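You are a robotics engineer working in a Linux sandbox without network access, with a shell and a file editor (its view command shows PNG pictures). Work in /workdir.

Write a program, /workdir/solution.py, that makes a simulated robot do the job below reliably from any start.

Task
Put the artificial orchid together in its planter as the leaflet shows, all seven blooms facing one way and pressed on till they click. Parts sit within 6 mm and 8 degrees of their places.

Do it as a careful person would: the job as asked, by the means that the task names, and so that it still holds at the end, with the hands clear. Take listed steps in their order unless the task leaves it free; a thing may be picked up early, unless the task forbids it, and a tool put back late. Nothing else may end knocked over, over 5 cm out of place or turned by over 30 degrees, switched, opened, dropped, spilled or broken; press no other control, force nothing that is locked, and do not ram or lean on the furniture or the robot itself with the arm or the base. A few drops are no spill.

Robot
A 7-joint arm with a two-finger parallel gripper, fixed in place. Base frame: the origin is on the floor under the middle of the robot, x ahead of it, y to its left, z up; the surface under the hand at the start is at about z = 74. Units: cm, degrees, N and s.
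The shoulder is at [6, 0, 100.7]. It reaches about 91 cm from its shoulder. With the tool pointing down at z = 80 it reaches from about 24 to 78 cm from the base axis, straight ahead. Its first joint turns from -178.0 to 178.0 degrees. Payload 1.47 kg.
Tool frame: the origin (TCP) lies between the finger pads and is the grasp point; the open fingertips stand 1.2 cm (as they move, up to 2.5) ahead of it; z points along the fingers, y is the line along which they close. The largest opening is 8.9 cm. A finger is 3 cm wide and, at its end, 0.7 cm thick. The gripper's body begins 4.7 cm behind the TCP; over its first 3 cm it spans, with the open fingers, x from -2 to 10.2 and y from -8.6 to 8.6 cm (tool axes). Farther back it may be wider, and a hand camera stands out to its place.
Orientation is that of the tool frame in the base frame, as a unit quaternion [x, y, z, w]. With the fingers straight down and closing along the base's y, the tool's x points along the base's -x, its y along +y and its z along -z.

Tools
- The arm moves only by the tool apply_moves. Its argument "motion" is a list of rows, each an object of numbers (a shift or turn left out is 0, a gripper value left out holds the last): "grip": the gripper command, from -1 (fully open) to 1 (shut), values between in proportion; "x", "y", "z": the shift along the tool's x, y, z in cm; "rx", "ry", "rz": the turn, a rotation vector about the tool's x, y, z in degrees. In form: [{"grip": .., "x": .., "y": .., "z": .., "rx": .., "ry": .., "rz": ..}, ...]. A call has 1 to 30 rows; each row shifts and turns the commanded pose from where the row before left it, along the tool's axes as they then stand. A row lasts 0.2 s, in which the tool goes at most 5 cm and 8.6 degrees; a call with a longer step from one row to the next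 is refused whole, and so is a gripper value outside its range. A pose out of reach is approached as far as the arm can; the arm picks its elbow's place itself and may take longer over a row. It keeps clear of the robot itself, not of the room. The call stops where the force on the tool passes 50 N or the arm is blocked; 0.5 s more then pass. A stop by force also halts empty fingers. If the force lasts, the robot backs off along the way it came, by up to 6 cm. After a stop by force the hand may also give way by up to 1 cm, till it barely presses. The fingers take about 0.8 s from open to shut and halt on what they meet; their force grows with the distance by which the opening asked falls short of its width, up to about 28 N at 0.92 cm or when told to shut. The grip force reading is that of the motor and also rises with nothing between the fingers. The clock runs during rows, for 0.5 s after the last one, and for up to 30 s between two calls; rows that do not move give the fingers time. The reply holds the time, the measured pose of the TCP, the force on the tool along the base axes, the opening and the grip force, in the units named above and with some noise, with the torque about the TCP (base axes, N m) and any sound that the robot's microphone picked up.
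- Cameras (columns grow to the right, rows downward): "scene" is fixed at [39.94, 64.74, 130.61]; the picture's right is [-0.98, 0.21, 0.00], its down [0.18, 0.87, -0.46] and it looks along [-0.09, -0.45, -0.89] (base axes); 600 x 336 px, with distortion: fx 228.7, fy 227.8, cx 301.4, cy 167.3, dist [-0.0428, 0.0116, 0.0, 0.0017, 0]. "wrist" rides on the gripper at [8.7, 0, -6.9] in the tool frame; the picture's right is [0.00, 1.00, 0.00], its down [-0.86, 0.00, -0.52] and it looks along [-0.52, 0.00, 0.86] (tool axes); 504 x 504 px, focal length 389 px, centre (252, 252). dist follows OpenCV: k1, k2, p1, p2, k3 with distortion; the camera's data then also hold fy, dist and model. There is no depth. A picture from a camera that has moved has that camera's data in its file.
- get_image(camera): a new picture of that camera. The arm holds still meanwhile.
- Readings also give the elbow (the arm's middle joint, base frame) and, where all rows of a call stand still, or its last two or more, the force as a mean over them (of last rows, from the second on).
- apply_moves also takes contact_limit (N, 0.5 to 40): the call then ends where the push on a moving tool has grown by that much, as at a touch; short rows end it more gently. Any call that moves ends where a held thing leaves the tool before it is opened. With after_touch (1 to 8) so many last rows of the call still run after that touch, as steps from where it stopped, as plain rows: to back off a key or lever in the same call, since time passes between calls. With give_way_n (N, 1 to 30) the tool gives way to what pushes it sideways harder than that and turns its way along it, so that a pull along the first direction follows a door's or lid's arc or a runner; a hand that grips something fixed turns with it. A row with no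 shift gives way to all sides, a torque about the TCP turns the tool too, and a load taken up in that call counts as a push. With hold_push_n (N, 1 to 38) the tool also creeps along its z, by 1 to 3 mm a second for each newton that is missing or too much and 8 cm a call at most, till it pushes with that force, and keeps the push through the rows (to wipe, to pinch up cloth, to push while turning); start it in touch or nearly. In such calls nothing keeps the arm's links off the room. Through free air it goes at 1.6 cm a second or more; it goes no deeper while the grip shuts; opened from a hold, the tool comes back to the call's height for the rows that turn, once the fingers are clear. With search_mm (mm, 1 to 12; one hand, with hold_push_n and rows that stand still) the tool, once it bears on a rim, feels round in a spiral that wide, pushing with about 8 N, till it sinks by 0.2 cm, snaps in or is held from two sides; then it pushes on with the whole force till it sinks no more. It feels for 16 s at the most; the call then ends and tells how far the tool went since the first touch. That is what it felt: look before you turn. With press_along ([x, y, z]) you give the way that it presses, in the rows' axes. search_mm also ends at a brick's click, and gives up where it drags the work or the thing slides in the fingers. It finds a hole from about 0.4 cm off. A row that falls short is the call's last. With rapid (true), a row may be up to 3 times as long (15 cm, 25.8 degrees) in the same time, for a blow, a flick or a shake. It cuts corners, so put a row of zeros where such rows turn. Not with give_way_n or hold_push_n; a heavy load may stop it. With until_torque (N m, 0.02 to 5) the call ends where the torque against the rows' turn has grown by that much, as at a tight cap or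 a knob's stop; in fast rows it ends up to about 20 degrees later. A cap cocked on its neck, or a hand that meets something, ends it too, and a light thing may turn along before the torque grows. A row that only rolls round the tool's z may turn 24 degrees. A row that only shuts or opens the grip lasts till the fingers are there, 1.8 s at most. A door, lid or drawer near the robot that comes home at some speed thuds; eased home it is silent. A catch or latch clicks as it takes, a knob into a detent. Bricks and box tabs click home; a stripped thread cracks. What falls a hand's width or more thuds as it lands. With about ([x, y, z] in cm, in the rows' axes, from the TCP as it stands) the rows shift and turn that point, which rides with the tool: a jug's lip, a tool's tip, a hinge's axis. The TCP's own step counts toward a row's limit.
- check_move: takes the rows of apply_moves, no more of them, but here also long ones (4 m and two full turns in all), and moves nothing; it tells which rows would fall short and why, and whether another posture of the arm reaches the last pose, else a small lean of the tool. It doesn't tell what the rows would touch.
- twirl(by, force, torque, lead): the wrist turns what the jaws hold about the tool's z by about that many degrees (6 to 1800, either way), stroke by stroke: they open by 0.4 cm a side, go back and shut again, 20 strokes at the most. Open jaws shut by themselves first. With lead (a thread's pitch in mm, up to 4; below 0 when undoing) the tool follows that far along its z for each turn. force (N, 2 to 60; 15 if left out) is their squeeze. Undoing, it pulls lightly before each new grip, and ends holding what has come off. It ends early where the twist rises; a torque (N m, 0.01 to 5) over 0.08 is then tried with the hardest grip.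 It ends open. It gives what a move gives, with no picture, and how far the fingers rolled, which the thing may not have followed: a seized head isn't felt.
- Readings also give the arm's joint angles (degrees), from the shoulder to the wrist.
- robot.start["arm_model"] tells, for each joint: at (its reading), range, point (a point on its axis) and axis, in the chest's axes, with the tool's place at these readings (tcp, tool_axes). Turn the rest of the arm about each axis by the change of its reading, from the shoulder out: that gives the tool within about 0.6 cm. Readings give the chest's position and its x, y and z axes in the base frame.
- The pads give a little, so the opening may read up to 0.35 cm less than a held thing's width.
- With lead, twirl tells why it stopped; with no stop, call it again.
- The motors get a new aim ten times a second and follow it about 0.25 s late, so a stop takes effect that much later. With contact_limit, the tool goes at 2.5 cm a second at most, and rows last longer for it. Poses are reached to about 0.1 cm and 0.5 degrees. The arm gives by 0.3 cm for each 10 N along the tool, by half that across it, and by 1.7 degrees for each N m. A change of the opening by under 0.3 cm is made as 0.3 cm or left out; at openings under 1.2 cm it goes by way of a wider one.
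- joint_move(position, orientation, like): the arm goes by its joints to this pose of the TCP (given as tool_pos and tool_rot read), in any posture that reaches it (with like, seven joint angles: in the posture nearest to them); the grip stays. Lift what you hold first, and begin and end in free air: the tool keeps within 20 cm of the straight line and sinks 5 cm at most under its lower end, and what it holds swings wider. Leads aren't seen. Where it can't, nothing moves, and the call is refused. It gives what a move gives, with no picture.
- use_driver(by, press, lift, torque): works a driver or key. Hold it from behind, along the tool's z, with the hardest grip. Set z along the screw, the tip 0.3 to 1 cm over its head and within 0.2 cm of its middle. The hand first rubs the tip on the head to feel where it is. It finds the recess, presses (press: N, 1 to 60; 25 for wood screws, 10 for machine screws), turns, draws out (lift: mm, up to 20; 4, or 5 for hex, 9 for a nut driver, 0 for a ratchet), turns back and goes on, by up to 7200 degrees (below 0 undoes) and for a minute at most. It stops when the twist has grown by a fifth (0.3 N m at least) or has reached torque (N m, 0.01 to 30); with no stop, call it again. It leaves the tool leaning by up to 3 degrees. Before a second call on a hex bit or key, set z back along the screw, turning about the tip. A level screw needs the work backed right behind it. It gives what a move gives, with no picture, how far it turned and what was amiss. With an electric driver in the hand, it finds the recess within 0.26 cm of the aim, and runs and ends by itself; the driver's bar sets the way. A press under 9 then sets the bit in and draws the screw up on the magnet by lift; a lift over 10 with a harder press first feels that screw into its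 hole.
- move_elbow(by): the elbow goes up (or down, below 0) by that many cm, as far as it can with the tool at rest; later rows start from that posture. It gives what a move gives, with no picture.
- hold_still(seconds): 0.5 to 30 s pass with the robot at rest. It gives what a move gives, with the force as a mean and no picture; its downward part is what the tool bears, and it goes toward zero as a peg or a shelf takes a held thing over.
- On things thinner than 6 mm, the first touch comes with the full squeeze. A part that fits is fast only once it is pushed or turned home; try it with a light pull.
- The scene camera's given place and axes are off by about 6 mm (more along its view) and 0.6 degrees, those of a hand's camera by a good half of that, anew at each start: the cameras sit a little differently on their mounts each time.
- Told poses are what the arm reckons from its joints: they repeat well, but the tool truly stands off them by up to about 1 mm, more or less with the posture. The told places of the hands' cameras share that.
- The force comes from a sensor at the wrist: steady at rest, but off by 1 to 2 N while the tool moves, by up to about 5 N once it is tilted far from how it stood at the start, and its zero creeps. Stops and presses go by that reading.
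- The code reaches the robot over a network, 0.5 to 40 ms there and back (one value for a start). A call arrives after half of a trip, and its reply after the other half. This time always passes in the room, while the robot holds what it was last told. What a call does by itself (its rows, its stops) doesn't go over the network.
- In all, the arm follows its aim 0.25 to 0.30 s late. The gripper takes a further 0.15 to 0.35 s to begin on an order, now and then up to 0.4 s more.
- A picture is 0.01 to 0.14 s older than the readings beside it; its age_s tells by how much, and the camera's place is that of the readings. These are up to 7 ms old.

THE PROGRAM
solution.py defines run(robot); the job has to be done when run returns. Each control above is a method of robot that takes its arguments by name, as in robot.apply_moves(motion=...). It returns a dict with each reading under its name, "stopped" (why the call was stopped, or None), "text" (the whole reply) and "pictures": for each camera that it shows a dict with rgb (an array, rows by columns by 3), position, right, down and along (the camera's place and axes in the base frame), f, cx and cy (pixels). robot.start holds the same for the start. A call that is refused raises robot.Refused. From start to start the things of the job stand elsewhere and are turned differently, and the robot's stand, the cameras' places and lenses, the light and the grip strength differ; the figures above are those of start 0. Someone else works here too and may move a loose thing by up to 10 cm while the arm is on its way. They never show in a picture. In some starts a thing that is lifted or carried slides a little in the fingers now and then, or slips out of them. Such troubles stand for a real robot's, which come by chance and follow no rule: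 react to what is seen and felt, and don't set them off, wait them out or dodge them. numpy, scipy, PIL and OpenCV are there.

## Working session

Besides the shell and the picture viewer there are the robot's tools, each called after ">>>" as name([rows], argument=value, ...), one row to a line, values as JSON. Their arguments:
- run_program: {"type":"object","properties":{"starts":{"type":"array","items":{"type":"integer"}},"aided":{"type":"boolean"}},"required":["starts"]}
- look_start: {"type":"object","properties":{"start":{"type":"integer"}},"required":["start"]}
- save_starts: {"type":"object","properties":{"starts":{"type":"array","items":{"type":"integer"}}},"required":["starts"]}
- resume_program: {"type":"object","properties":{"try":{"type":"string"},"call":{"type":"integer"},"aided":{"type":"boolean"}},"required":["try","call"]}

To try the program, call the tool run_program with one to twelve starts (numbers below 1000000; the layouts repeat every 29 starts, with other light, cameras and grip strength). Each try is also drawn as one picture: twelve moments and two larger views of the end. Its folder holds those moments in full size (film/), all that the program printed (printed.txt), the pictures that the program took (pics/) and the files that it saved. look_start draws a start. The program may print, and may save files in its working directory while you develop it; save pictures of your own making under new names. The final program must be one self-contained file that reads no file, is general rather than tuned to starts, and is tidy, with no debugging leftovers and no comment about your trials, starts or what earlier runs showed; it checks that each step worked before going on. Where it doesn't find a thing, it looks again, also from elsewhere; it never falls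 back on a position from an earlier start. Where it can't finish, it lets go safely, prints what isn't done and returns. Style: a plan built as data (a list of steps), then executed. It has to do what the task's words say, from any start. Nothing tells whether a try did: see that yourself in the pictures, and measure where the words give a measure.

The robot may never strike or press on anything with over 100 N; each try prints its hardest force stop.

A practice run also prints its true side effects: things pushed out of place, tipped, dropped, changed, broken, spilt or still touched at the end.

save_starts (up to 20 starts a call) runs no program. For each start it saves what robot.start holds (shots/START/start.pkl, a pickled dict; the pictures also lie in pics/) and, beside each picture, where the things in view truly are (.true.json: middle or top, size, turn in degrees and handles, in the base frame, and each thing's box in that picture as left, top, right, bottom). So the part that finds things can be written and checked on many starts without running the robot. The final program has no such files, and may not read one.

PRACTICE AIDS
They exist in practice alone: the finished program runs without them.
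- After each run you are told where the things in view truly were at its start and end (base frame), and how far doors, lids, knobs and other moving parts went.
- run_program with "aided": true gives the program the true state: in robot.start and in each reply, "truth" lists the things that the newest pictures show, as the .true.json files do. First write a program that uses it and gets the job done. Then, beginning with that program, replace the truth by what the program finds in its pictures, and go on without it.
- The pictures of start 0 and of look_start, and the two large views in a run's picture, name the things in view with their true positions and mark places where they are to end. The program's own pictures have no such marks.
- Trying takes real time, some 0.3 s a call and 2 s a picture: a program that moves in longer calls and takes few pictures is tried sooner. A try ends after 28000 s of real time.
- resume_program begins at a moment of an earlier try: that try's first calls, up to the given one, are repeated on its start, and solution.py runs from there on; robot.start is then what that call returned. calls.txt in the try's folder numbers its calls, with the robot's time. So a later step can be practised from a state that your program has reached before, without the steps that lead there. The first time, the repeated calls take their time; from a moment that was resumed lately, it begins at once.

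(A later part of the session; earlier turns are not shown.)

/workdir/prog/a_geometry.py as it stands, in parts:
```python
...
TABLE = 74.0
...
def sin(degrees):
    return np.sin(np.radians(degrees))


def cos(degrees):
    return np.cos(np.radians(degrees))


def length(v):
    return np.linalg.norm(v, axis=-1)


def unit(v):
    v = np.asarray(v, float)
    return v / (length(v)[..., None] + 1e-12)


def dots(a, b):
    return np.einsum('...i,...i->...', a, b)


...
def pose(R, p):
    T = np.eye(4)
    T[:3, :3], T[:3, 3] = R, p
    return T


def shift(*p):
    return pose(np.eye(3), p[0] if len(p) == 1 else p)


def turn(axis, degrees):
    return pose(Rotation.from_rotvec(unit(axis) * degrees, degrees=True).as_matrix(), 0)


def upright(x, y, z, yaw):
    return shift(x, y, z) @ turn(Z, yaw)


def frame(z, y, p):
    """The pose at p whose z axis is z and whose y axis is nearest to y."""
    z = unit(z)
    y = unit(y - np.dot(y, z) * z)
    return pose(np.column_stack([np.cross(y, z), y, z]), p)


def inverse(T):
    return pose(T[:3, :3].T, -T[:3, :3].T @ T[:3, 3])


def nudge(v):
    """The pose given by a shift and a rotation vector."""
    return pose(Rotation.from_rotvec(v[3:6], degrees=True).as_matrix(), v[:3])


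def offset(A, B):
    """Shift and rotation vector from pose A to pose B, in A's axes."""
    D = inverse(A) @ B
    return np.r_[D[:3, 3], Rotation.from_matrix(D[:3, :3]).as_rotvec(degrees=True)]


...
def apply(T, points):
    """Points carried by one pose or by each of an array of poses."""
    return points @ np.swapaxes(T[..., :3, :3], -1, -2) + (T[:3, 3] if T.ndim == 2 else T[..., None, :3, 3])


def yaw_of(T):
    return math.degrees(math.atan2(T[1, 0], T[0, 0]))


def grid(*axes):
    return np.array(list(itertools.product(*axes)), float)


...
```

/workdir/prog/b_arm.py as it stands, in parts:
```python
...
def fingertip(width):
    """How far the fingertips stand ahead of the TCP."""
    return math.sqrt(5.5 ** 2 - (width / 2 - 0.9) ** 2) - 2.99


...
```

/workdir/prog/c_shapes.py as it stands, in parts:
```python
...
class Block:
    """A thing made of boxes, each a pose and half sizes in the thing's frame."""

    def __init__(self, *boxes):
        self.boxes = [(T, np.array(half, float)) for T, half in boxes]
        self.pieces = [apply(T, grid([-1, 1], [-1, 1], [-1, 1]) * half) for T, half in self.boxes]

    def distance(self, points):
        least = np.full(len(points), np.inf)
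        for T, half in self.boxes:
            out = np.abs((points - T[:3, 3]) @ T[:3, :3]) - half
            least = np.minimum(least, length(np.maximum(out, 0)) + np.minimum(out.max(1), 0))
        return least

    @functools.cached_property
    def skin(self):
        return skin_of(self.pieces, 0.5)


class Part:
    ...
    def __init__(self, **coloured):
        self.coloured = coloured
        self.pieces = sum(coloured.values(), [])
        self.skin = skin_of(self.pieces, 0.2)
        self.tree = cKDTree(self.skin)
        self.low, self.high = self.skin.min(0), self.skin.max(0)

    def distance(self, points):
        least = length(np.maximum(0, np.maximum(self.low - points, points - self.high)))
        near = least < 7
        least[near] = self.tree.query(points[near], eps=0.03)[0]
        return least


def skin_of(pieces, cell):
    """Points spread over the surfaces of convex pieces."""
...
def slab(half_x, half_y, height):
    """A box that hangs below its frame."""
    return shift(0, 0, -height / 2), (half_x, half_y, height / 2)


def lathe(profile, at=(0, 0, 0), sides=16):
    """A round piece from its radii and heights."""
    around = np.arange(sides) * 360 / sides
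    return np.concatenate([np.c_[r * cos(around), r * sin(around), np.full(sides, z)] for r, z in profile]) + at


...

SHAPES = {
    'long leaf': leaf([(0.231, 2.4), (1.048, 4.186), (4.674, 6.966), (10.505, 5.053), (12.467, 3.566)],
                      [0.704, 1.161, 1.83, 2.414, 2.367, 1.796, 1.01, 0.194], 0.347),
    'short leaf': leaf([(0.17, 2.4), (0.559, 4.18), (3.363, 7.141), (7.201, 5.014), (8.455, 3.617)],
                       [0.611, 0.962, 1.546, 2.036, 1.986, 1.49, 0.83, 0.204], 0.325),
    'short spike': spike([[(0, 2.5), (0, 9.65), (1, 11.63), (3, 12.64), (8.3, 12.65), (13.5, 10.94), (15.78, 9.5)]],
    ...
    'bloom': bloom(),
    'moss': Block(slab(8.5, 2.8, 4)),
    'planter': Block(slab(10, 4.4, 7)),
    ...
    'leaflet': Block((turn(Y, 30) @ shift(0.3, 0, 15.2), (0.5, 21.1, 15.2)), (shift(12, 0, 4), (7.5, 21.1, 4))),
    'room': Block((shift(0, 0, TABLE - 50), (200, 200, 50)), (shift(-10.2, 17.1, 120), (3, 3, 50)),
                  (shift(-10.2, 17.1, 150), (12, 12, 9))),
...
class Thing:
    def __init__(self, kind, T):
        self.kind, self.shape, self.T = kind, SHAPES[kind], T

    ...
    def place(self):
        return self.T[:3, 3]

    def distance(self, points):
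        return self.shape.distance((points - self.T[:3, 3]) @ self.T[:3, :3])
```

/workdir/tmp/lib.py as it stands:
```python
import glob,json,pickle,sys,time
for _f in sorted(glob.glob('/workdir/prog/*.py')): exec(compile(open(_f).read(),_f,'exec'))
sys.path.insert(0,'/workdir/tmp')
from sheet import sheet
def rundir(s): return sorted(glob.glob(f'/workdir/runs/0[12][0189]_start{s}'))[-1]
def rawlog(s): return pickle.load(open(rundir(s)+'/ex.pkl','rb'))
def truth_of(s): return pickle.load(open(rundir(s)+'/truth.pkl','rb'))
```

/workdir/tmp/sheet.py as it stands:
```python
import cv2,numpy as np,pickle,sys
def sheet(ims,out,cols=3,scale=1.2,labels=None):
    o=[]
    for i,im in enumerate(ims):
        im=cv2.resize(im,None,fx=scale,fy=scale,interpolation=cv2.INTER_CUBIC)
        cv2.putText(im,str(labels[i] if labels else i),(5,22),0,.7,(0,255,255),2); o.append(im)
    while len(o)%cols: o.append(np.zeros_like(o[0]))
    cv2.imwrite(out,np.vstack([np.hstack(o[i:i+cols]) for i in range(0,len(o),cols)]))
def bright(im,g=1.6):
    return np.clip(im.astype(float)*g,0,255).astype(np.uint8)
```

View /workdir/tmp/a.png

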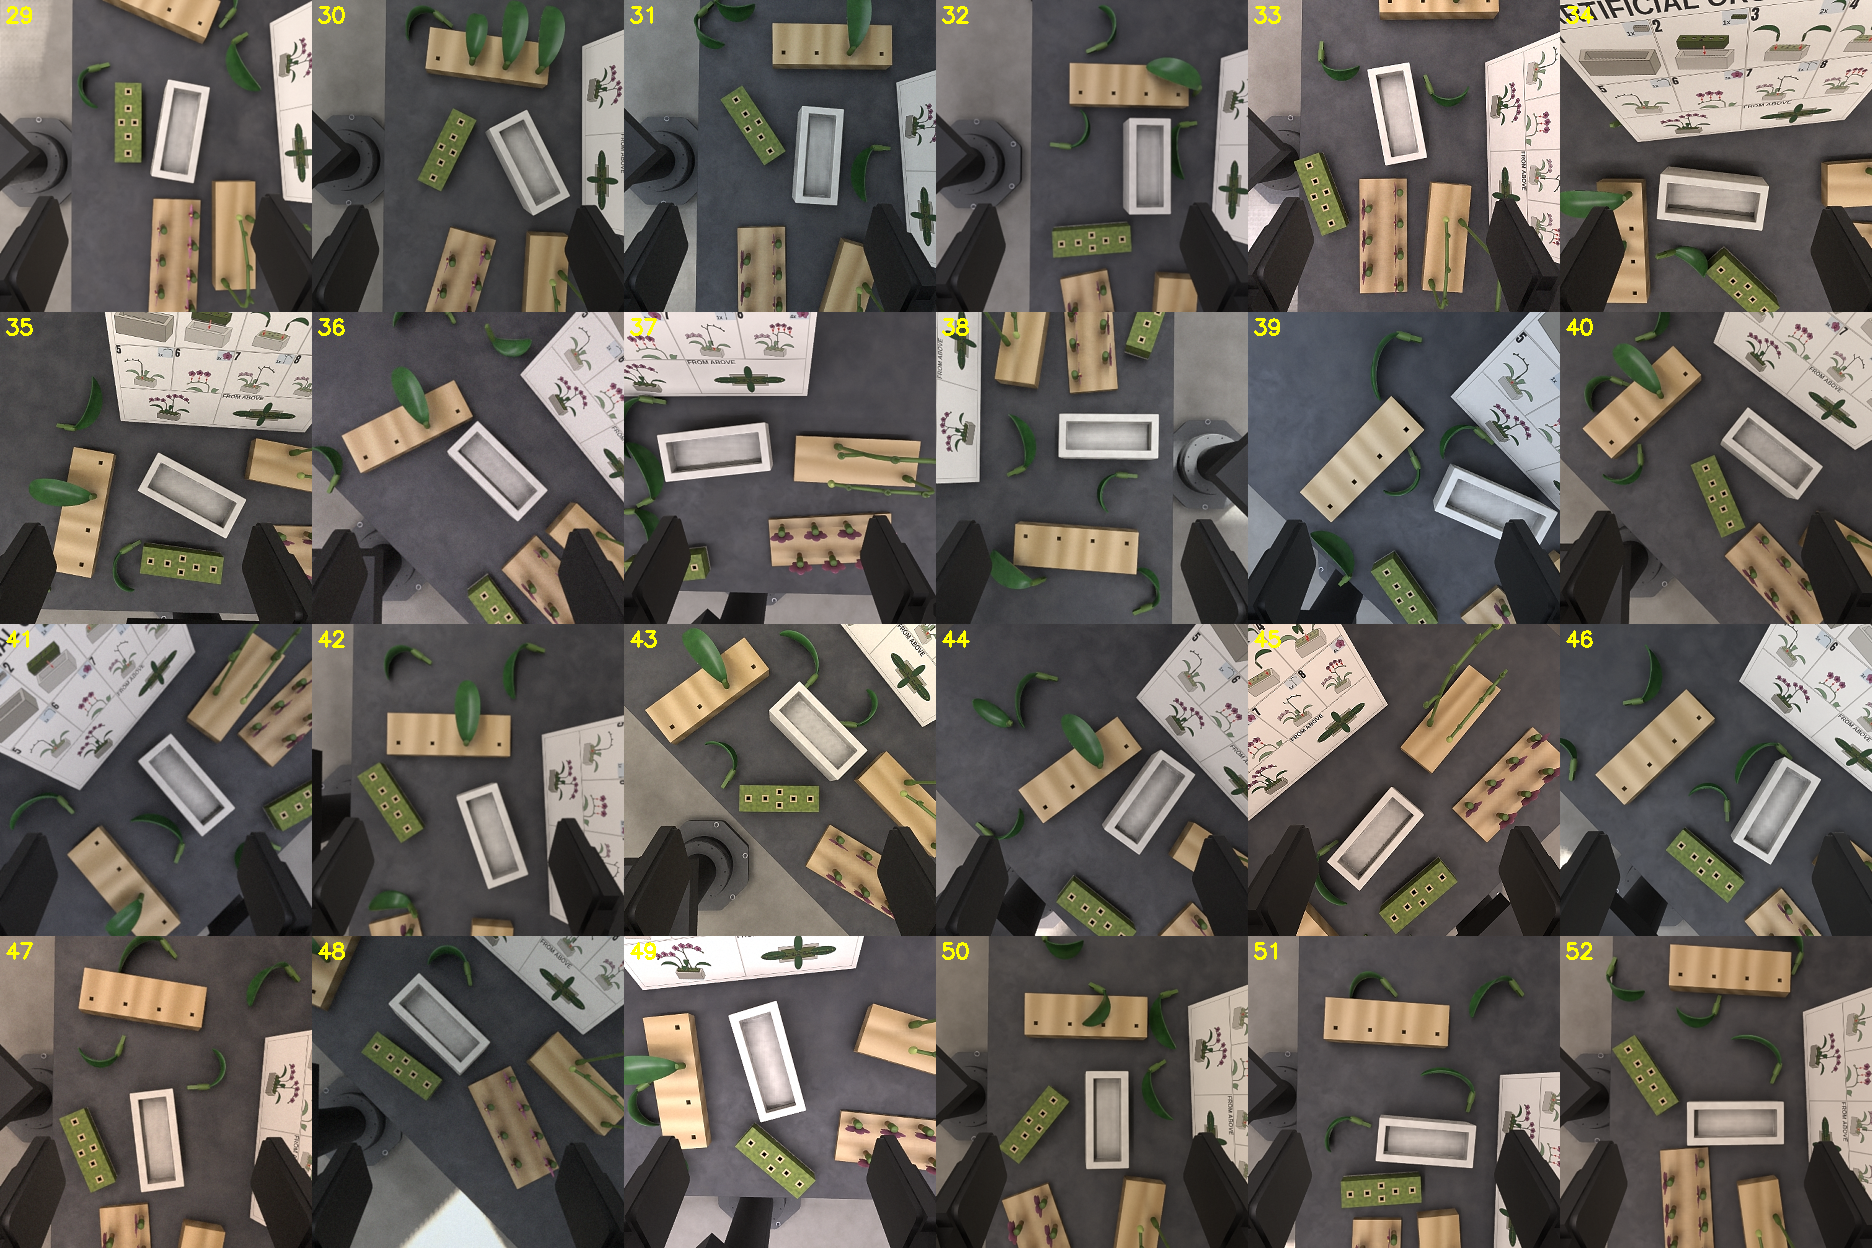

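```bash
cd /workdir; python - <<'E'
s=open('prog/c_shapes.py').read()
s=s.replace('''    """A thing made of boxes, each a pose and half sizes in the thing's frame."""

    def __init__(self, *boxes):
        self.boxes = [(T, np.array(half, float)) for T, half in boxes]
''','''    """A thing made of boxes, each a pose and half sizes, with marks: edges where it shows light against dark."""

    def __init__(self, *boxes, marks=()):
        self.boxes = [(T, np.array(half, float)) for T, half in boxes]
        self.marks = np.concatenate(marks) if marks else None
''')
s=s.replace('''    @functools.cached_property
    def skin(self):
        return skin_of(self.pieces, 0.5)
''','''    def crosses(self, eye, points):
        """Which of the lines from the eye to the points pass through the thing."""
        crossed = np.zeros(len(points), bool)
        for T, half in self.boxes:
            origin, way = (eye - T[:3, 3]) @ T[:3, :3], (points - eye) @ T[:3, :3] + 1e-9
            a, b = (-half - origin) / way, (half - origin) / way
            enter, leave = np.minimum(a, b).max(1), np.maximum(a, b).min(1)
            crossed |= (enter < leave) & (leave > 0) & (enter < 1 - 0.1 / length(way))
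        return crossed

    @functools.cached_property
    def skin(self):
        return skin_of(self.pieces, 0.5)
''')
s=s.replace('''def lathe(''','''def border(half_x, half_y, T=np.eye(4), count=12, light_inside=True):
    """Marks round a rectangle: for each a point, a second along the edge and a third on the dark side."""
    out = 1 if light_inside else -1
    marks = []
    for side in (1, -1):
        for across, along, a, b in ((X, Y, half_x, half_y), (Y, X, half_y, half_x)):
            spots = np.linspace(-1, 1, max(4, round(count * b / max(a, b))) + 2)[1:-1]
            marks += [side * a * across + spot * b * along + 0.05 * np.array([0 * X, along, out * side * across])
                      for spot in spots]
    return apply(T, np.array(marks))


def lathe(''')
a=s.index("SHAPES = {");b=s.index("    'moss': Block")
s=s[:a]+'''SOCKETS = {'long leaf': [upright(6.6, 0, 0, 0), upright(-6.6, 0, 0, 180)],
           'short leaf': [upright(0, 1.4, 0, 90), upright(0, -1.4, 0, -90)],
           'spike': [upright(3, 0, 0, 0), upright(-3, 0, 0, 180)]}
LEAF_HOLES = [upright(x, -2.25, 0, 90) for x in (-10.5, -3.5, 3.5, 10.5)]
SPIKE_HOLES = {'short spike': upright(9.5, -2.8, 0, 180), 'tall spike': upright(-4, 2.8, 0, 0)}
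POSTS = [upright(x, y, 1.85, -90) for x, y in [(-6.8, -3), (0, -3), (6.8, -3), (-10.2, 3.8), (-3.4, 3.8), (3.4, 3.8),
                                               (10.2, 3.8)]]
BOARD = turn(Y, 30) @ shift(0, 0, 15) @ turn(Y, 90)

'''+s[a:]
a=s.index("    'moss': Block");b=s.index("    'room': Block")
s=s[:a]+'''    'moss': Block(slab(8.5, 2.8, 4), marks=[border(half, half, T, 4, half > 0.5) for half in (0.712, 0.386)
                                            for T in sum(SOCKETS.values(), [])]),
    'planter': Block(slab(10, 4.4, 7), marks=[border(10, 4.4, count=24), border(8.58, 2.88, np.eye(4), 24, False)]),
    'leaf rack': Block(slab(13, 4.3, 3), marks=[border(13, 4.3, count=24)]
                       + [border(0.445, 0.445, T, 4, False) for T in LEAF_HOLES]),
    'spike rack': Block(slab(11.5, 4.6, 3), marks=[border(11.5, 4.6, count=24)]),
    'bloom rack': Block(slab(13, 5.4, 1.2), marks=[border(13, 5.4, count=24)]),
    'leaflet': Block((BOARD @ shift(0, 0, 0.3), (15.2, 21.1, 0.3)), (shift(12, 0, 4), (7.5, 21.1, 4)),
                     marks=[border(15, 21, BOARD, 30)]),
'''+s[b:]
s=s.replace('''        self.low, self.high = self.skin.min(0), self.skin.max(0)
''','''        self.low, self.high = self.skin.min(0), self.skin.max(0)
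        self.hull = self.skin[ConvexHull(self.skin).vertices]
        self.spots = {colour: spread_out(skin_of(pieces, 0.4), 48 // len(coloured)) for colour, pieces in coloured.items()}
''')
s=s.replace('''        return self.shape.distance((points - self.T[:3, 3]) @ self.T[:3, :3])
''','''        return self.shape.distance(self.local(points))

    def local(self, points):
        return (points - self.T[:3, 3]) @ self.T[:3, :3]

    @property
    def middle(self):
        return apply(self.T, self.shape.middle)
''')
s=s.replace('''        self.pieces = [apply(T, grid([-1, 1], [-1, 1], [-1, 1]) * half) for T, half in self.boxes]
''','''        self.pieces = [apply(T, grid([-1, 1], [-1, 1], [-1, 1]) * half) for T, half in self.boxes]
        self.middle = self.pieces[0].mean(0)
''')
s=s.replace('''        self.hull =''','''        self.middle = self.skin.mean(0)
        self.hull =''')
open('prog/c_shapes.py','w').write(s)
s=open('prog/a_geometry.py').read()
s=s.rstrip('\n')+'''


def spread_out(points, count):
    """So many of the points, as far from each other as can be."""
    chosen, gap = [], length(points - points.mean(0))
    for _ in range(min(count, len(points))):
        chosen.append(points[gap.argmax()])
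        gap = np.minimum(gap if len(chosen) > 1 else np.inf, length(points - chosen[-1]))
    return np.array(chosen)


'''
open('prog/a_geometry.py','w').write(s)
E
cat > prog/e_vision.py <<'E'
# ---------------------------------------------------------------- pictures
MOUNT = frame((-0.517, 0, 0.856), (-0.856, 0, -0.517), (8.68, 0, -6.93))


class Camera:
    """The hand camera's place on the tool and its colour balance, both found anew in each run."""

    def __init__(self):
        self.mount, self.gain = MOUNT, np.ones(3, np.float32)

    def balance(self, views):
        """Makes the table top, the commonest colour, a grey of 70."""
        pixels = np.concatenate([cv2.blur(v.raw, (7, 7))[::6, ::6][~v.fingers[::6, ::6]] for v in views])
        logs = np.log(pixels + 1)
        tone = np.c_[logs[:, 1] / 3, logs[:, [0, 2]] - logs[:, 1:2]]
        crowd = cKDTree(tone).query_ball_point(tone[::40], 0.06, return_length=True)
        table = length(tone - tone[::40][crowd.argmax()]) < 0.1
        self.gain = (70 / np.median(pixels[table], 0)).astype(np.float32)


def ramp(value, low, high):
    return np.clip((value - low) / (high - low), 0, 1)


def sample(image, pixels, outside=0):
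    flat = pixels.reshape(-1, pixels.shape[-2] if pixels.ndim > 2 else 1, 2).astype(np.float32)
    values = cv2.remap(image, flat, None, cv2.INTER_LINEAR, borderValue=outside)
    return values.reshape(pixels.shape[:-1] + image.shape[2:])


class View:
    """A picture of the hand camera, with the tool's pose and the hand's opening as they were."""

    def __init__(self, camera, picture, tool_place, width):
        self.camera, self.raw = camera, picture['rgb'].astype(np.float32)
        self.focal, self.centre = picture['f'], np.array([picture['cx'], picture['cy']]) - 0.5
        self.size = np.array(self.raw.shape[1::-1])
        self.tool = pose((frame(picture['along'], picture['down'], 0) @ inverse(MOUNT))[:3, :3], tool_place)
        tip, half = fingertip(width), width / 2
        self.hand = Thing('hand', self.tool, Block(*[box for side in (1, -1) for box in (
            (shift(0, side * (half + 0.45), tip - 1.9), (1.62, 0.5, 2.02)),
            (shift(0, side * (half + 1.0), tip - 2.6), (1.2, 0.7, 1.7)),
            (shift(0, side * (half + 2.1), tip - 6), (1.8, 2.2, 2.4)))]))

    @property
    def T(self):
        return self.tool @ self.camera.mount

    def project(self, points):
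        T = self.T
        local = (points - T[:3, 3]) @ T[:3, :3]
        return self.focal * local[..., :2] / np.maximum(local[..., 2:], 0.5) + self.centre

    def scale(self, point):
        """Pixels to a cm at that point."""
        return self.focal / max(3, np.dot(point - self.T[:3, 3], self.T[:3, 2]))

    def covers(self, pixels, margin=0):
        return ((pixels > margin) & (pixels < self.size - 1 - margin)).all(-1)

    def silhouette(self, T, pieces, zoom=1):
        mask = np.zeros(self.size[::-1] * zoom, np.uint8)
        corners = (self.project(apply(T, np.concatenate(pieces))) + 0.5) * zoom - 0.5
        corners = np.round(np.clip(corners, -9000, 9000) * 16).astype(np.int32)
        for piece in np.split(corners, np.cumsum([len(piece) for piece in pieces[:-1]], dtype=int)):
            cv2.fillConvexPoly(mask, cv2.convexHull(piece), 1, cv2.LINE_8, 4)
        return mask

    def shadow(self, things, grow=0):
        """The pixels that the things cover."""
        mask = np.zeros(self.size[::-1], np.uint8)
        for thing in things:
            if self.covers(self.project(thing.middle), -25 * self.scale(thing.middle)):
                mask |= self.silhouette(thing.T, thing.shape.pieces)
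        return cv2.dilate(mask, np.ones((2 * grow + 1,) * 2, np.uint8)) > 0

    @functools.cached_property
    def fingers(self):
        return self.shadow([self.hand], 6)

    @functools.cached_property
    def image(self):
        return self.raw * self.camera.gain

    @functools.cached_property
    def colours(self):
        """How surely each pixel has each of the colours that matter."""
        r, g, b = cv2.split(cv2.GaussianBlur(self.image, (0, 0), 0.7))
        total = r + g + b + 30
        plain = 1 - ramp((np.maximum(np.maximum(r, g), b) - np.minimum(np.minimum(r, g), b)) / total, 0.06, 0.09)
        return {'green': ramp(np.minimum(2 * g - r - b, 3 * (g - r)) / total, 0.04, 0.10),
                'pink': ramp((np.minimum(r, b) - g) / total, 0.01, 0.05),
                'wood': ramp((r - b) / total, 0.08, 0.12) * ramp(r - g, 0, 8) * ramp(g - b, 0, 8),
                'white': ramp(g, 115, 145) * plain,
                'table': ramp(g, 35, 45) * (1 - ramp(g, 95, 110)) * plain}


# ---------------------------------------------------------------- fitting shapes to edges
def outline(view, T, pieces):
    """Points on the outline of the pieces, in their own frame, with their outward directions in the picture."""
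    corners = np.concatenate(pieces)
    pixels = view.project(apply(T, corners)).astype(np.float32)
    starts = np.cumsum([0] + [len(piece) for piece in pieces])
    rings = [a + cv2.convexHull(pixels[a:b], returnPoints=False)[:, 0] for a, b in zip(starts, starts[1:])]
    i, j = np.concatenate(rings), np.concatenate([np.roll(ring, -1) for ring in rings])
    sides = pixels[j] - pixels[i]
    run = np.r_[0, np.cumsum(length(sides))]
    at = np.arange(1, run[-1], max(2.0, 0.15 * view.scale(apply(T, corners.mean(0)))))
    k = np.searchsorted(run, at) - 1
    part = ((at - run[k]) / (run[k + 1] - run[k]))[:, None]
    normals = unit(sides[k, ::-1] * (1, -1))
    beyond = (pixels[i[k]] + part * sides[k])[:, None] + normals[:, None] * np.array([[1.1], [2.5]])
    free = sample(view.silhouette(T, pieces, 2), np.round(2 * beyond + 0.5)).max(1) == 0
    return (corners[i[k]] * (1 - part) + corners[j[k]] * part)[free], normals[free]


def nearest_edges(view, pixels, normals, reach, colour):
    """The offset along each normal to the likeliest edge, and how clear that is. With no colour, light must end."""
    steps = np.arange(-round(reach) - 3, round(reach) + 3.1, 0.5)
    probes = pixels[:, None] + normals[:, None] * steps[:, None]
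    slope = 2 * ndimage.gaussian_filter1d(sample(view.image, probes), 1.4, axis=1, order=1, mode='nearest')
    slope = length(slope) if colour else np.maximum(0, -slope[..., 0])
    inner = slope[:, 6:-6]
    clear = (inner >= slope[:, 5:-7]) & (inner >= slope[:, 7:-5])
    clear = clear * inner / (inner + 6) * (1 - 0.3 * np.abs(steps[6:-6]) / reach)
    if colour:
        sure = sample(view.colours[colour], probes)
        clear *= np.maximum(sure[:, 2:-10], sure[:, 4:-8]) * (1 - np.minimum(sure[:, 10:-2], sure[:, 11:-1]))
    rows, best = np.arange(len(pixels)), clear.argmax(1)
    before, peak, after = (slope[rows, best + k] for k in (5, 6, 7))
    between_steps = np.clip((before - after) / (2 * (before - 2 * peak + after) - 1e-6), -1, 1)
    return steps[best + 6] + 0.5 * between_steps, clear[rows, best]


class Sight:
    """What one view shows of one thing, given the other things that may hide it or blend with it."""

    def __init__(self, view, thing, others):
        self.view, self.thing = view, thing
        self.screens = [view.hand] + [t for t in others if isinstance(t.shape, Block) and t.kind != 'room']
        self.clutter = view.shadow([t for t in others if isinstance(t.shape, Part)], 2).astype(np.uint8)

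    def visible(self, points, margin):
        eye, pixels = self.view.T[:3, 3], self.view.project(points)
        ok = self.view.covers(pixels, margin) & ((points - eye) @ self.view.T[:3, 2] > 3)
        for screen in self.screens:
            ok &= ~screen.shape.crosses(screen.local(eye), screen.local(points))
        return ok

    def expected(self, T):
        """For each colour, the points of the thing at pose T that should show as edges, and their normals."""
        view, shape = self.view, self.thing.shape
        if isinstance(shape, Block):
            at, along, dark = np.moveaxis(view.project(apply(T, shape.marks)), 1, 0)
            normals = unit((along - at)[:, ::-1] * (1, -1))
            yield None, shape.marks[:, 0], normals * np.sign(dots(normals, dark - at))[:, None]
            return
        depth = {colour: length(apply(T, spots.mean(0)) - view.T[:3, 3]) for colour, spots in shape.spots.items()}
        nearer = []
        for colour in sorted(depth, key=depth.get):
            points, normals = outline(view, T, shape.coloured[colour])
            if nearer and len(points):
                free = sample(view.silhouette(T, nearer), view.project(apply(T, points))) == 0
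                points, normals = points[free], normals[free]
            yield colour, points, normals
            nearer = nearer + shape.coloured[colour]

    def match(self, T, reach):
        """Finds edges within reach (cm) of the expected ones. Tells how many were expected."""
        self.scale = self.view.scale(apply(T, self.thing.shape.middle))
        reach = np.clip(reach * self.scale, 2, 30)
        found, count = [np.zeros((0, 7))], 0
        for colour, points, normals in self.expected(T):
            if not len(points):
                continue
            pixels = self.view.project(apply(T, points))
            ok = self.visible(apply(T, points), 5) & (sample(self.clutter, pixels) == 0)
            if ok.any():
                off, clear = nearest_edges(self.view, pixels[ok], normals[ok], reach, colour)
                found.append(np.c_[points[ok], normals[ok], pixels[ok] + off[:, None] * normals[ok]][clear > 0.25])
                count += ok.sum()
        self.points, self.normals, self.edges = np.split(np.concatenate(found), [3, 5], axis=1)
        self.reach = reach
        return count

    def misses(self, T):
        return dots(self.view.project(apply(T, self.points)) - self.edges, self.normals)

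    def equations(self, T, pivot):
        """Weighted misses, and their slopes for nudges of the thing about the pivot and of the camera's mount."""
        C, world = self.view.T, apply(T, self.points)
        local = (world - C[:3, 3]) @ C[:3, :3]
        pull = np.c_[self.normals, -dots(self.normals, local[:, :2]) / local[:, 2]] * self.view.focal / local[:, 2:]
        push, lever = pull @ C[:3, :3].T @ pivot[:3, :3], (world - pivot[:3, 3]) @ pivot[:3, :3]
        miss = self.misses(T)
        weight = 0.5 / np.sqrt(1 + (miss / max(0.6, self.reach / 4)) ** 2)
        slopes = np.c_[push, np.radians(np.cross(lever, push)), -pull, -np.radians(np.cross(local, pull))]
        return miss * weight, slopes * weight[:, None]


FREE = (3, 3, 3, 30, 30, 30)
LEVEL = (3, 3, 0.05, 0.1, 0.1, 30)


def fit(thing, views, others, spread=FREE, reaches=(1.0, 0.6, 0.3, 0.15, 0.1), pivot=None):
    """The pose near thing.T that suits the edges best, the share of edges that agree, and their number.

    spread tells how far the thing may shift along and turn about the axes of the pivot.
    """
    pivot = shift(thing.middle) if pivot is None else pivot
    others = [other for other in others if other is not thing]
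    sights = [Sight(view, thing, others) for view in views
              if view.covers(view.project(thing.middle), -6 * view.scale(thing.middle))]
    T, held, v, stiff, count = thing.T, inverse(pivot) @ thing.T, np.zeros(6), 1 / np.array(spread) ** 2, 0
    for reach in reaches if sights else ():
        count = sum(sight.match(T, reach) for sight in sights)
        for _ in range(4):
            miss, slopes = map(np.concatenate, zip(*(sight.equations(T, pivot @ shift(v[:3])) for sight in sights)))
            J = slopes[:, :6]
            v = v - np.linalg.solve(J.T @ J + np.diag(stiff), J.T @ miss + stiff * v)
            T = pivot @ nudge(v) @ held
    agree = sum((np.abs(sight.misses(T)) < max(1.2, 0.08 * sight.scale)).sum() for sight in sights)
    return T, agree / max(count, 1), count


def calibrate(camera, things, views, others):
    """Finds the camera's mount together with the poses of some level blocks."""
    sights = [[Sight(view, thing, [t for t in others if t is not thing]) for view in views] for thing in things]
    stiff = 1 / np.r_[np.tile((3, 3, 0.1, 0.1, 0.1, 30), len(things)), 0.5, 0.5, 0.5, 0.5, 0.5, 0.5] ** 2
    starts, v = [thing.T for thing in things], np.r_[np.zeros(6 * len(things)), offset(MOUNT, camera.mount)]
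    for reach in (1.0, 0.6, 0.3, 0.2, 0.1, 0.1):
        for thing, group in zip(things, sights):
            for sight in group:
                sight.match(thing.T, min(reach, 0.25) if thing.kind == 'moss' else reach)
        for _ in range(3):
            A, b = np.diag(stiff), stiff * v
            for k, (thing, group) in enumerate(zip(things, sights)):
                miss, J = map(np.concatenate, zip(*(sight.equations(thing.T, thing.T) for sight in group)))
                columns = np.r_[6 * k:6 * k + 6, -6:0]
                A[np.ix_(columns, columns)] += J.T @ J
                b[columns] += J.T @ miss
            v = v - np.linalg.solve(A, b)
            camera.mount = MOUNT @ nudge(v[-6:])
            for k, thing in enumerate(things):
                thing.T = starts[k] @ nudge(v[6 * k:6 * k + 6])


E
python - <<'E'
s=open('/workdir/prog/c_shapes.py').read()
s=s.replace('''    def __init__(self, kind, T):
        self.kind, self.shape, self.T = kind, SHAPES[kind], T''','''    def __init__(self, kind, T, shape=None):
        self.kind, self.shape, self.T = kind, shape or SHAPES[kind], T''')
open('/workdir/prog/c_shapes.py','w').write(s)
E
cat >> tmp/lib.py <<'E'
NAME={'stone planter':'planter','moss block':'moss','leaf block':'leaf rack','spike block':'spike rack','bloom peg block':'bloom rack','leaflet':'leaflet','long leaf':'long leaf','short leaf':'short leaf','short flower spike':'short spike','tall flower spike':'tall spike','orchid bloom':'bloom'}
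def views_of(L,cam=None):
    cam=cam or Camera();V=[]
    for n,p,r in L:
        v=View(cam,p,r['tool_pos'],r['gripper_width']);v.name=n;V.append(v)
    return cam,V
def draw(v,things,S=1,g=.7,pts=()):
    im=cv2.resize(((np.clip(v.image[:,:,::-1],0,255)/255.)**g*255).astype('u1'),None,fx=S,fy=S,interpolation=cv2.INTER_CUBIC)
    for t in things:
        if t.kind=='room' or np.dot(t.middle-v.T[:3,3],v.T[:3,2])<3: continue
        for c,p,n in Sight(v,t,[]).expected(t.T):
            for q in v.project(apply(t.T,p)):
                if np.abs(q).max()<2000: cv2.circle(im,(int((q[0]+.5)*S),int((q[1]+.5)*S)),1 if S>1 else 0,(0,0,255) if 'short' not in t.kind else (255,255,0),-1)
    for q in pts: cv2.circle(im,(int((q[0]+.5)*S),int((q[1]+.5)*S)),1,(255,0,0),-1)
    return im
E
cat > tmp/t.py <<'E'
exec(open('/workdir/tmp/lib.py').read())
ims=[]
for s in (29,34,36,45,48,49):
    cam,V=views_of(rawlog(s));t=time.time();cam.balance(V[:9]);print(s,cam.gain,time.time()-t,[int(np.median(v.image[...,1][v.colours['table']>.5])) for v in V])
    P=np.array([t['centre'] for t in truth_of(s) if 'bloom' in t['name']])[0]
    v=V[np.argmin([length((v.T[:3,3]-P)[:2]) for v in V[:9]])];c=v.colours
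    ims.append(draw(v,[]))
    m=c['green'][...,None]*(0,255,0)+c['pink'][...,None]*(255,0,255)+c['wood'][...,None]*(0,140,255)+c['white'][...,None]*255+c['table'][...,None]*70+v.fingers[...,None]*(90,0,0)
    ims.append(np.clip(m,0,255).astype('u1'))
sheet(ims,'tmp/a.png',4,.9)
E
python tmp/t.py
```

```text
29 [0.8492201 0.8840207 0.8611599] 0.15087485313415527 [74, 68, 68, 75, 79, 81, 73, 68, 64, 64, 66, 64, 71]
34 [0.8293037  0.88084227 0.8881408 ] 0.19383835792541504 [69, 73, 73, 66, 68, 72, 66, 69, 73, 68, 71, 66, 67]
36 [0.83272636 0.8705584  0.8253128 ] 0.1557142734527588 [71, 69, 73, 65, 67, 71, 66, 70, 73, 68, 66, 74, 66]
45 [0.92477757 1.0109048  1.0278693 ] 0.1445300579071045 [70, 70, 71, 74, 73, 79, 64, 68, 65, 62, 70, 66, 69]
48 [1.4132674 1.3665339 1.2977678] 0.1265091896057129 [66, 61, 73, 68, 72, 69, 76, 69, 69, 60, 73, 71, 69]
49 [0.38950717 0.41570717 0.41854787] 0.15252447128295898 [71, 70, 65, 48, 58, 44, 59, 60, 70, 61, 48, 45, 44]
```

View /workdir/tmp/a.png

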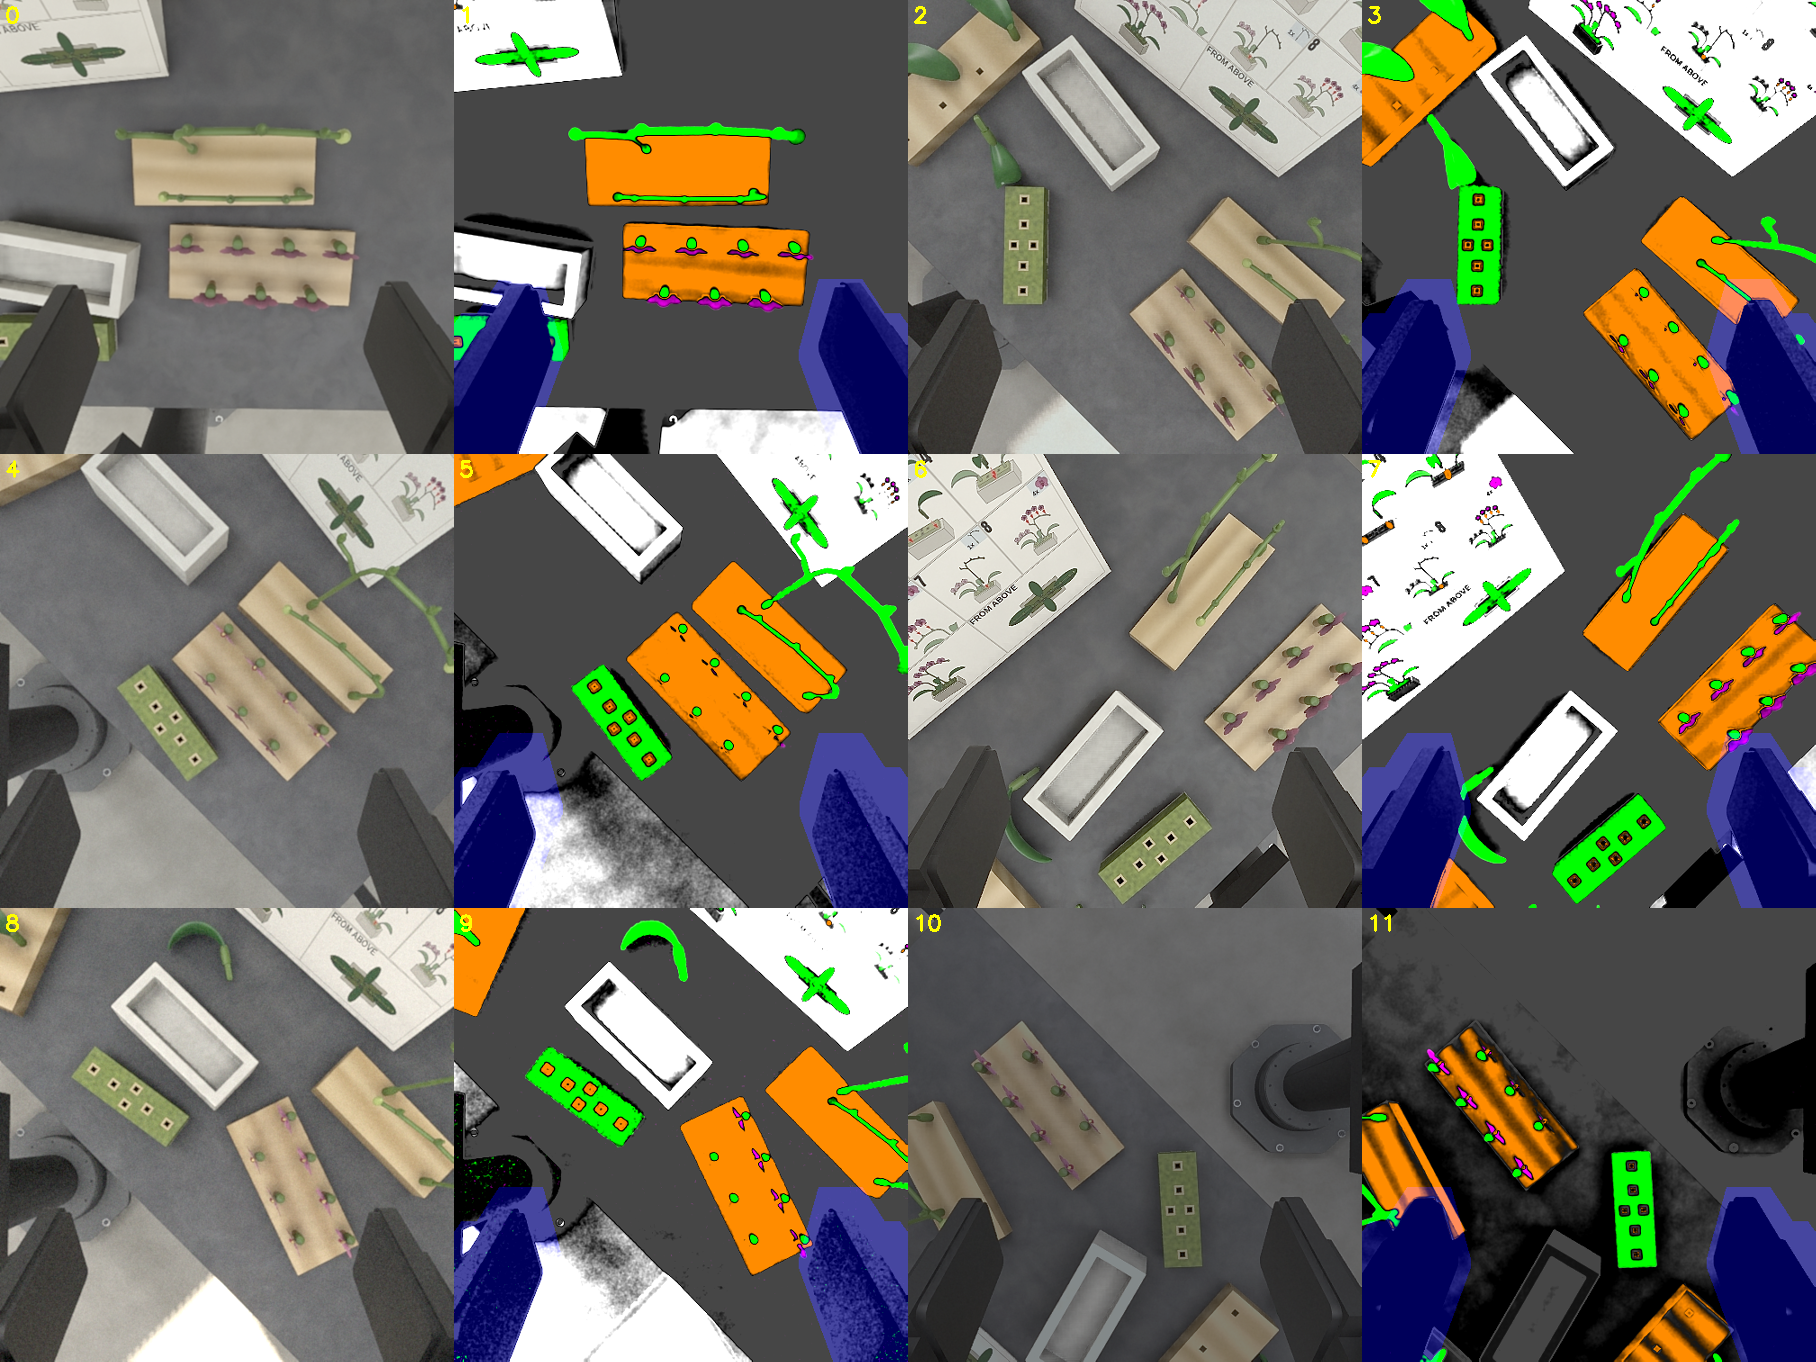

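```bash
cd /workdir; python - <<'E'
s=open('prog/e_vision.py').read()
s=s.replace('''"""Makes the table top, the commonest colour, a grey of 70."""''','''"""Makes the table top, the darkest of the common colours, a grey of 70."""''')
s=s.replace('''        crowd = cKDTree(tone).query_ball_point(tone[::40], 0.06, return_length=True)
        table = length(tone - tone[::40][crowd.argmax()]) < 0.1
''','''        tried = tone[::80]
        crowd = cKDTree(tone).query_ball_point(tried, 0.06, return_length=True)
        dark = tried[:, 0] < tried[crowd > 0.35 * crowd.max(), 0].min() + 0.1
        table = length(tone - tried[(crowd * dark).argmax()]) < 0.1
''')
s=s.replace("ramp((r - b) / total, 0.08, 0.12) * ramp(r - g, 0, 8)","ramp((r - b) / total, 0.06, 0.09) * ramp(r - g, 0, 8)")
s=s.replace('''    flat = pixels.reshape(-1, pixels.shape[-2] if pixels.ndim > 2 else 1, 2).astype(np.float32)
    values = cv2.remap(image, flat, None, cv2.INTER_LINEAR, borderValue=outside)
''','''    flat = pixels.reshape(-1, pixels.shape[-2], 2).astype(np.float32)
    values = cv2.remap(image, flat, None, cv2.INTER_LINEAR, borderValue=outside)
''')
s+='''# ---------------------------------------------------------------- finding things
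class Chart:
    """The table seen from above, put together from views, in cells of half a cm."""
    CELL = 0.5
    XS, YS = np.arange(-30, 115, CELL), np.arange(-100, 115, CELL)

    def __init__(self, views):
        self.views = views

    def layer(self, colour, z):
        """The mean of that colour in the plane at height z, and how many views see each cell."""
        points = np.stack(np.broadcast_arrays(self.XS, self.YS[:, None], z), -1)
        total, seen = np.zeros((2,) + points.shape[:2], np.float32)
        for view in self.views:
            pixels, free = view.project(points), (~view.fingers).astype(np.float32)
            total += sample(view.colours[colour] * free, pixels)
            seen += sample(free, pixels)
        return total / np.maximum(seen, 0.01), seen

    def peaks(self, colour, z, boxes, yaws, count):
        """The level poses at which the colour best suits a pattern of boxes (x from, x to, half y, weight)."""
        layer, seen = self.layer(colour, z)
        layer = np.where(seen > 0.5, layer, 0.3).astype(np.float32)
        radius = max(math.hypot(max(-box[0], box[1]), box[2]) for box in boxes)
        x, y = np.meshgrid(*[np.arange(-int(radius / self.CELL), int(radius / self.CELL) + 1) * self.CELL] * 2)
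        best, best_yaw = np.full(layer.shape, -9.0), np.zeros(layer.shape)
        for yaw in yaws:
            u, v = x * cos(yaw) + y * sin(yaw), y * cos(yaw) - x * sin(yaw)
            pattern, taken = np.zeros(x.shape, np.float32), np.zeros(x.shape, bool)
            for low, high, half, weight in boxes:
                box = (u >= low) & (u <= high) & (np.abs(v) <= half) & ~taken
                pattern[box], taken = weight / box.sum(), taken | box
            score = cv2.filter2D(layer, -1, pattern)
            best_yaw[score > best] = yaw
            best = np.maximum(best, score)
        rows, columns = np.nonzero((best == ndimage.maximum_filter(best, 7)) & (best > 0.25))
        order = np.argsort(-best[rows, columns])[:count]
        return [(best[i, j], upright(self.XS[j], self.YS[i], z, best_yaw[i, j]))
                for i, j in zip(rows[order], columns[order])]


def patch(half_x, half_y):
    """The pattern of a rectangle of one colour with none of it round about."""
    return [(-half_x + 1.2, half_x - 1.2, half_y - 1.2, 0.3), (-half_x, half_x, half_y, 0.7),
            (-half_x - 1.5, half_x + 1.5, half_y + 1.5, -1)]


PATTERNS = {  # colour, height of the top, pattern
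    'planter': ('white', 7, [(-8.6, 8.6, 2.9, 0), (-10, 10, 4.4, 1), (-12, 12, 6.4, -1)]),
    'leaflet': ('white', 0, [(0, 3, 21, 1), (0, 3, 24, -0.5), (-3, 0, 24, -0.7)]),
    'moss': ('green', 4, patch(8.5, 2.8)),
    'leaf rack': ('wood', 3, patch(13, 4.3)),
    'bloom rack': ('wood', 1.2, patch(13, 5.4)),
    'spike rack': ('wood', 3, patch(11.5, 4.6)),
}


def find_block(kind, views, others):
    """The block of that kind as it stands on the table, or None."""
    colour, height, boxes = PATTERNS[kind]
    yaws = range(0, 360, 4) if kind == 'leaflet' else range(0, 180, 4)
    best = (0.9, None)
    for score, T in Chart(views).peaks(colour, TABLE + height, boxes, yaws, 4):
        if any(other.distance(T[None, :3, 3] - Z)[0] < 0 for other in others if isinstance(other.shape, Block)):
            continue
        for flip in (0, 180) if kind == 'leaf rack' else (0,):
            thing = Thing(kind, T @ turn(Z, flip))
            reaches = (0.4, 0.3, 0.15) if kind == 'moss' else (2, 1, 0.5, 0.3)
            thing.T, agree, count = fit(thing, views, others, (3, 3, 0.3, 0.5, 0.5, 30), reaches, shift(thing.place))
            print('    ', kind, thing.place.round(1), round(yaw_of(thing.T)), round(score, 2), round(agree, 2), count)
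            if count > 40 and score + agree > best[0]:
                best = (score + agree, thing)
    return best[1]


'''
open('prog/e_vision.py','w').write(s)
E
cat > tmp/t.py <<'E'
exec(open('/workdir/tmp/lib.py').read())
import io,contextlib
for s in map(int,sys.argv[1:]) if len(sys.argv)>1 else range(29,58):
    cam,V=views_of(rawlog(s));t=time.time();V=V[:9];cam.balance(V);found=[];tr=truth_of(s);o=f'{s} g{cam.gain[1]:.2f} '
    for k in PATTERNS:
        with contextlib.redirect_stdout(sys.stdout if len(sys.argv)>1 else io.StringIO()): th=find_block(k,V,found)
        g=[x for x in tr if NAME[x['name']]==k]
        if th is None: o+=f'| {k} NONE ';continue
        found.append(th)
        if g:
            c=apply(th.T,np.array([9.65,0,0])) if k=='leaflet' else th.place
            o+=f"| {length((c-g[0]['centre'])[:2]):.1f} {(yaw_of(th.T)-g[0]['yaw']+45)%90-45:.0f} "
        else: o+='| ? '
    print(o,f'{time.time()-t:.1f}s')
E
python tmp/t.py 29; python tmp/t.py
```

```text
     planter [36.6 48.1 80.8] 126 0.79 0.48 503
     planter [60.1 63.8 81.2] 140 0.43 0.31 195
     planter [44.4 82.3 81. ] 2 0.39 0.18 153
     planter [51.1 76.8 81. ] 96 0.36 0.13 153
     leaflet [49.5 69.4 74. ] 50 0.75 1.0 31
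     leaflet [-1.9 52.3 74. ] -135 0.73 0.57 56
     leaflet [-16.4  63.5  74. ] -124 0.55 0.15 46
     leaflet [-10.4  59.1  74. ] -126 0.55 0.16 57
     moss [27.5 41.6 77.5] 135 0.64 0.5 780
     moss [33.8 35.4 77.6] 136 0.32 0.2 839
     moss [32.  70.1 77.9] 149 0.29 0.1 563
     moss [36.7 67.7 77.9] 157 0.29 0.13 571
     leaf rack [11.8 66.1 77.5] 24 0.59 0.4 311
     leaf rack [11.1 65.8 77. ] -157 0.59 0.27 289
     leaf rack [61.2 41.7 76.6] 135 0.53 0.33 344
     leaf rack [62.4 40.6 76.5] -44 0.53 0.27 365
     leaf rack [55.3 27.6 75.9] 132 0.48 0.24 514
     leaf rack [55.1 27.4 76. ] -47 0.48 0.22 538
     leaf rack [57.  28.9 76.6] 136 0.41 0.25 466
     leaf rack [56.5 28.8 76.3] -45 0.41 0.17 516
     bloom rack [62.4 41.4 74.7] 136 0.7 0.43 182
     bloom rack [56.1 28.1 74.9] 133 0.7 0.48 265
     bloom rack [11.7 66.8 74.8] 23 0.7 0.45 139
     bloom rack [10.6 66.2 74.9] 23 0.67 0.37 129
     spike rack [61.5 41.8 76.4] 135 0.56 0.7 179
     spike rack [56.1 26.4 76.1] 133 0.38 0.52 266
29 g0.88 | 0.3 1 | 71.6 -5 | 0.2 0 | ? | ? | 1.0 0  4.3s
29 g0.88 | 0.3 1 | 71.6 -5 | 0.2 0 | ? | ? | 1.0 0  3.4s
30 g1.02 | 0.1 -0 | ? | 0.1 0 | 53.2 3 | ? | 54.1 -3  4.3s
31 g1.12 | 0.1 -0 | ? | 0.2 0 | 0.4 -0 | ? | 0.4 -0  4.2s
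32 g1.04 | 0.4 0 | leaflet NONE | 0.2 -0 | 0.6 0 | 0.5 0 | 0.4 1  4.3s
33 g0.87 | 0.3 -1 | 0.3 1 | 0.5 -0 | ? | ? | 55.1 7  4.4s
34 g0.88 | 0.1 -0 | 0.2 -0 | 0.0 -0 | 57.1 -4 | 16.4 9 | 0.5 0  4.4s
35 g1.08 | 0.5 0 | 0.5 -0 | 0.6 1 | 48.8 -2 | ? | 49.0 2  3.5s
36 g0.87 | 0.8 -0 | 0.5 0 | 0.9 0 | leaf rack NONE | 0.7 -0 | ?  3.7s
37 g0.96 | 0.5 -0 | ? | 0.4 -0 | 0.8 0 | ? | 0.3 0  4.1s
38 g1.00 | 0.5 -0 | 0.4 -0 | 0.6 1 | 0.5 0 | ? | ?  3.2s
39 g0.92 | 0.4 -0 | ? | 0.5 0 | 0.5 -1 | ? | 0.4 0  3.9s
40 g0.94 | 0.4 -1 | ? | 0.5 0 | 0.5 -0 | ? | 0.7 -0  3.8s
41 g1.12 | 0.6 -0 | 0.6 -0 | 0.7 -0 | ? | ? | ?  3.8s
42 g1.03 | 0.6 -0 | 0.4 0 | 0.5 0 | leaf rack NONE | ? | 1.0 0  4.1s
43 g0.91 | 0.3 -0 | leaflet NONE | 0.2 -0 | leaf rack NONE | ? | 52.0 -7  4.6s
44 g1.13 | 0.5 1 | 0.6 0 | 0.5 -2 | 52.3 8 | ? | 0.6 0  4.4s
45 g1.01 | 0.1 0 | 0.1 -0 | 0.1 -0 | 0.3 -0 | 0.1 -0 | 0.6 0  5.0s
46 g0.96 | 0.1 -0 | 0.3 -0 | 0.1 -0 | 0.6 -0 | ? | 0.7 -0  4.5s
47 g0.94 | 0.1 0 | 0.3 0 | 0.2 -1 | 0.4 -0 | 0.1 0 | ?  4.9s
48 g1.37 | 0.3 0 | 0.3 1 | 0.4 -0 | 63.1 -23 | 0.4 0 | 64.1 23  5.4s
49 g0.71 | 0.1 1 | leaflet NONE | 0.2 -0 | 48.3 -22 | 0.1 1 | ?  5.6s
50 g1.14 | 0.2 -0 | ? | 0.3 -0 | 0.4 0 | 0.2 -0 | 0.6 0  4.8s
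51 g0.97 | 0.4 0 | 0.4 0 | 0.4 0 | 0.4 0 | 0.4 0 | ?  6.1s
52 g1.04 | 0.3 -0 | ? | 0.2 0 | 0.2 -1 | ? | 0.8 -0  5.0s
53 g1.14 | 0.2 -0 | 0.2 0 | 0.0 -0 | 0.3 -0 | ? | 0.7 -0  4.6s
54 g0.87 | 0.1 0 | 0.2 -0 | 0.2 -0 | leaf rack NONE | ? | 0.6 -0  5.8s
55 g1.12 | 0.1 0 | 0.3 0 | 0.8 -0 | 55.9 -1 | ? | 57.0 1  4.5s
56 g1.12 | 0.2 0 | leaflet NONE | 0.1 -0 | 0.5 0 | 0.2 0 | ?  5.7s
57 g0.95 | 0.2 -1 | ? | 0.4 -2 | leaf rack NONE | 0.3 -1 | 0.7 -0  5.2s
```

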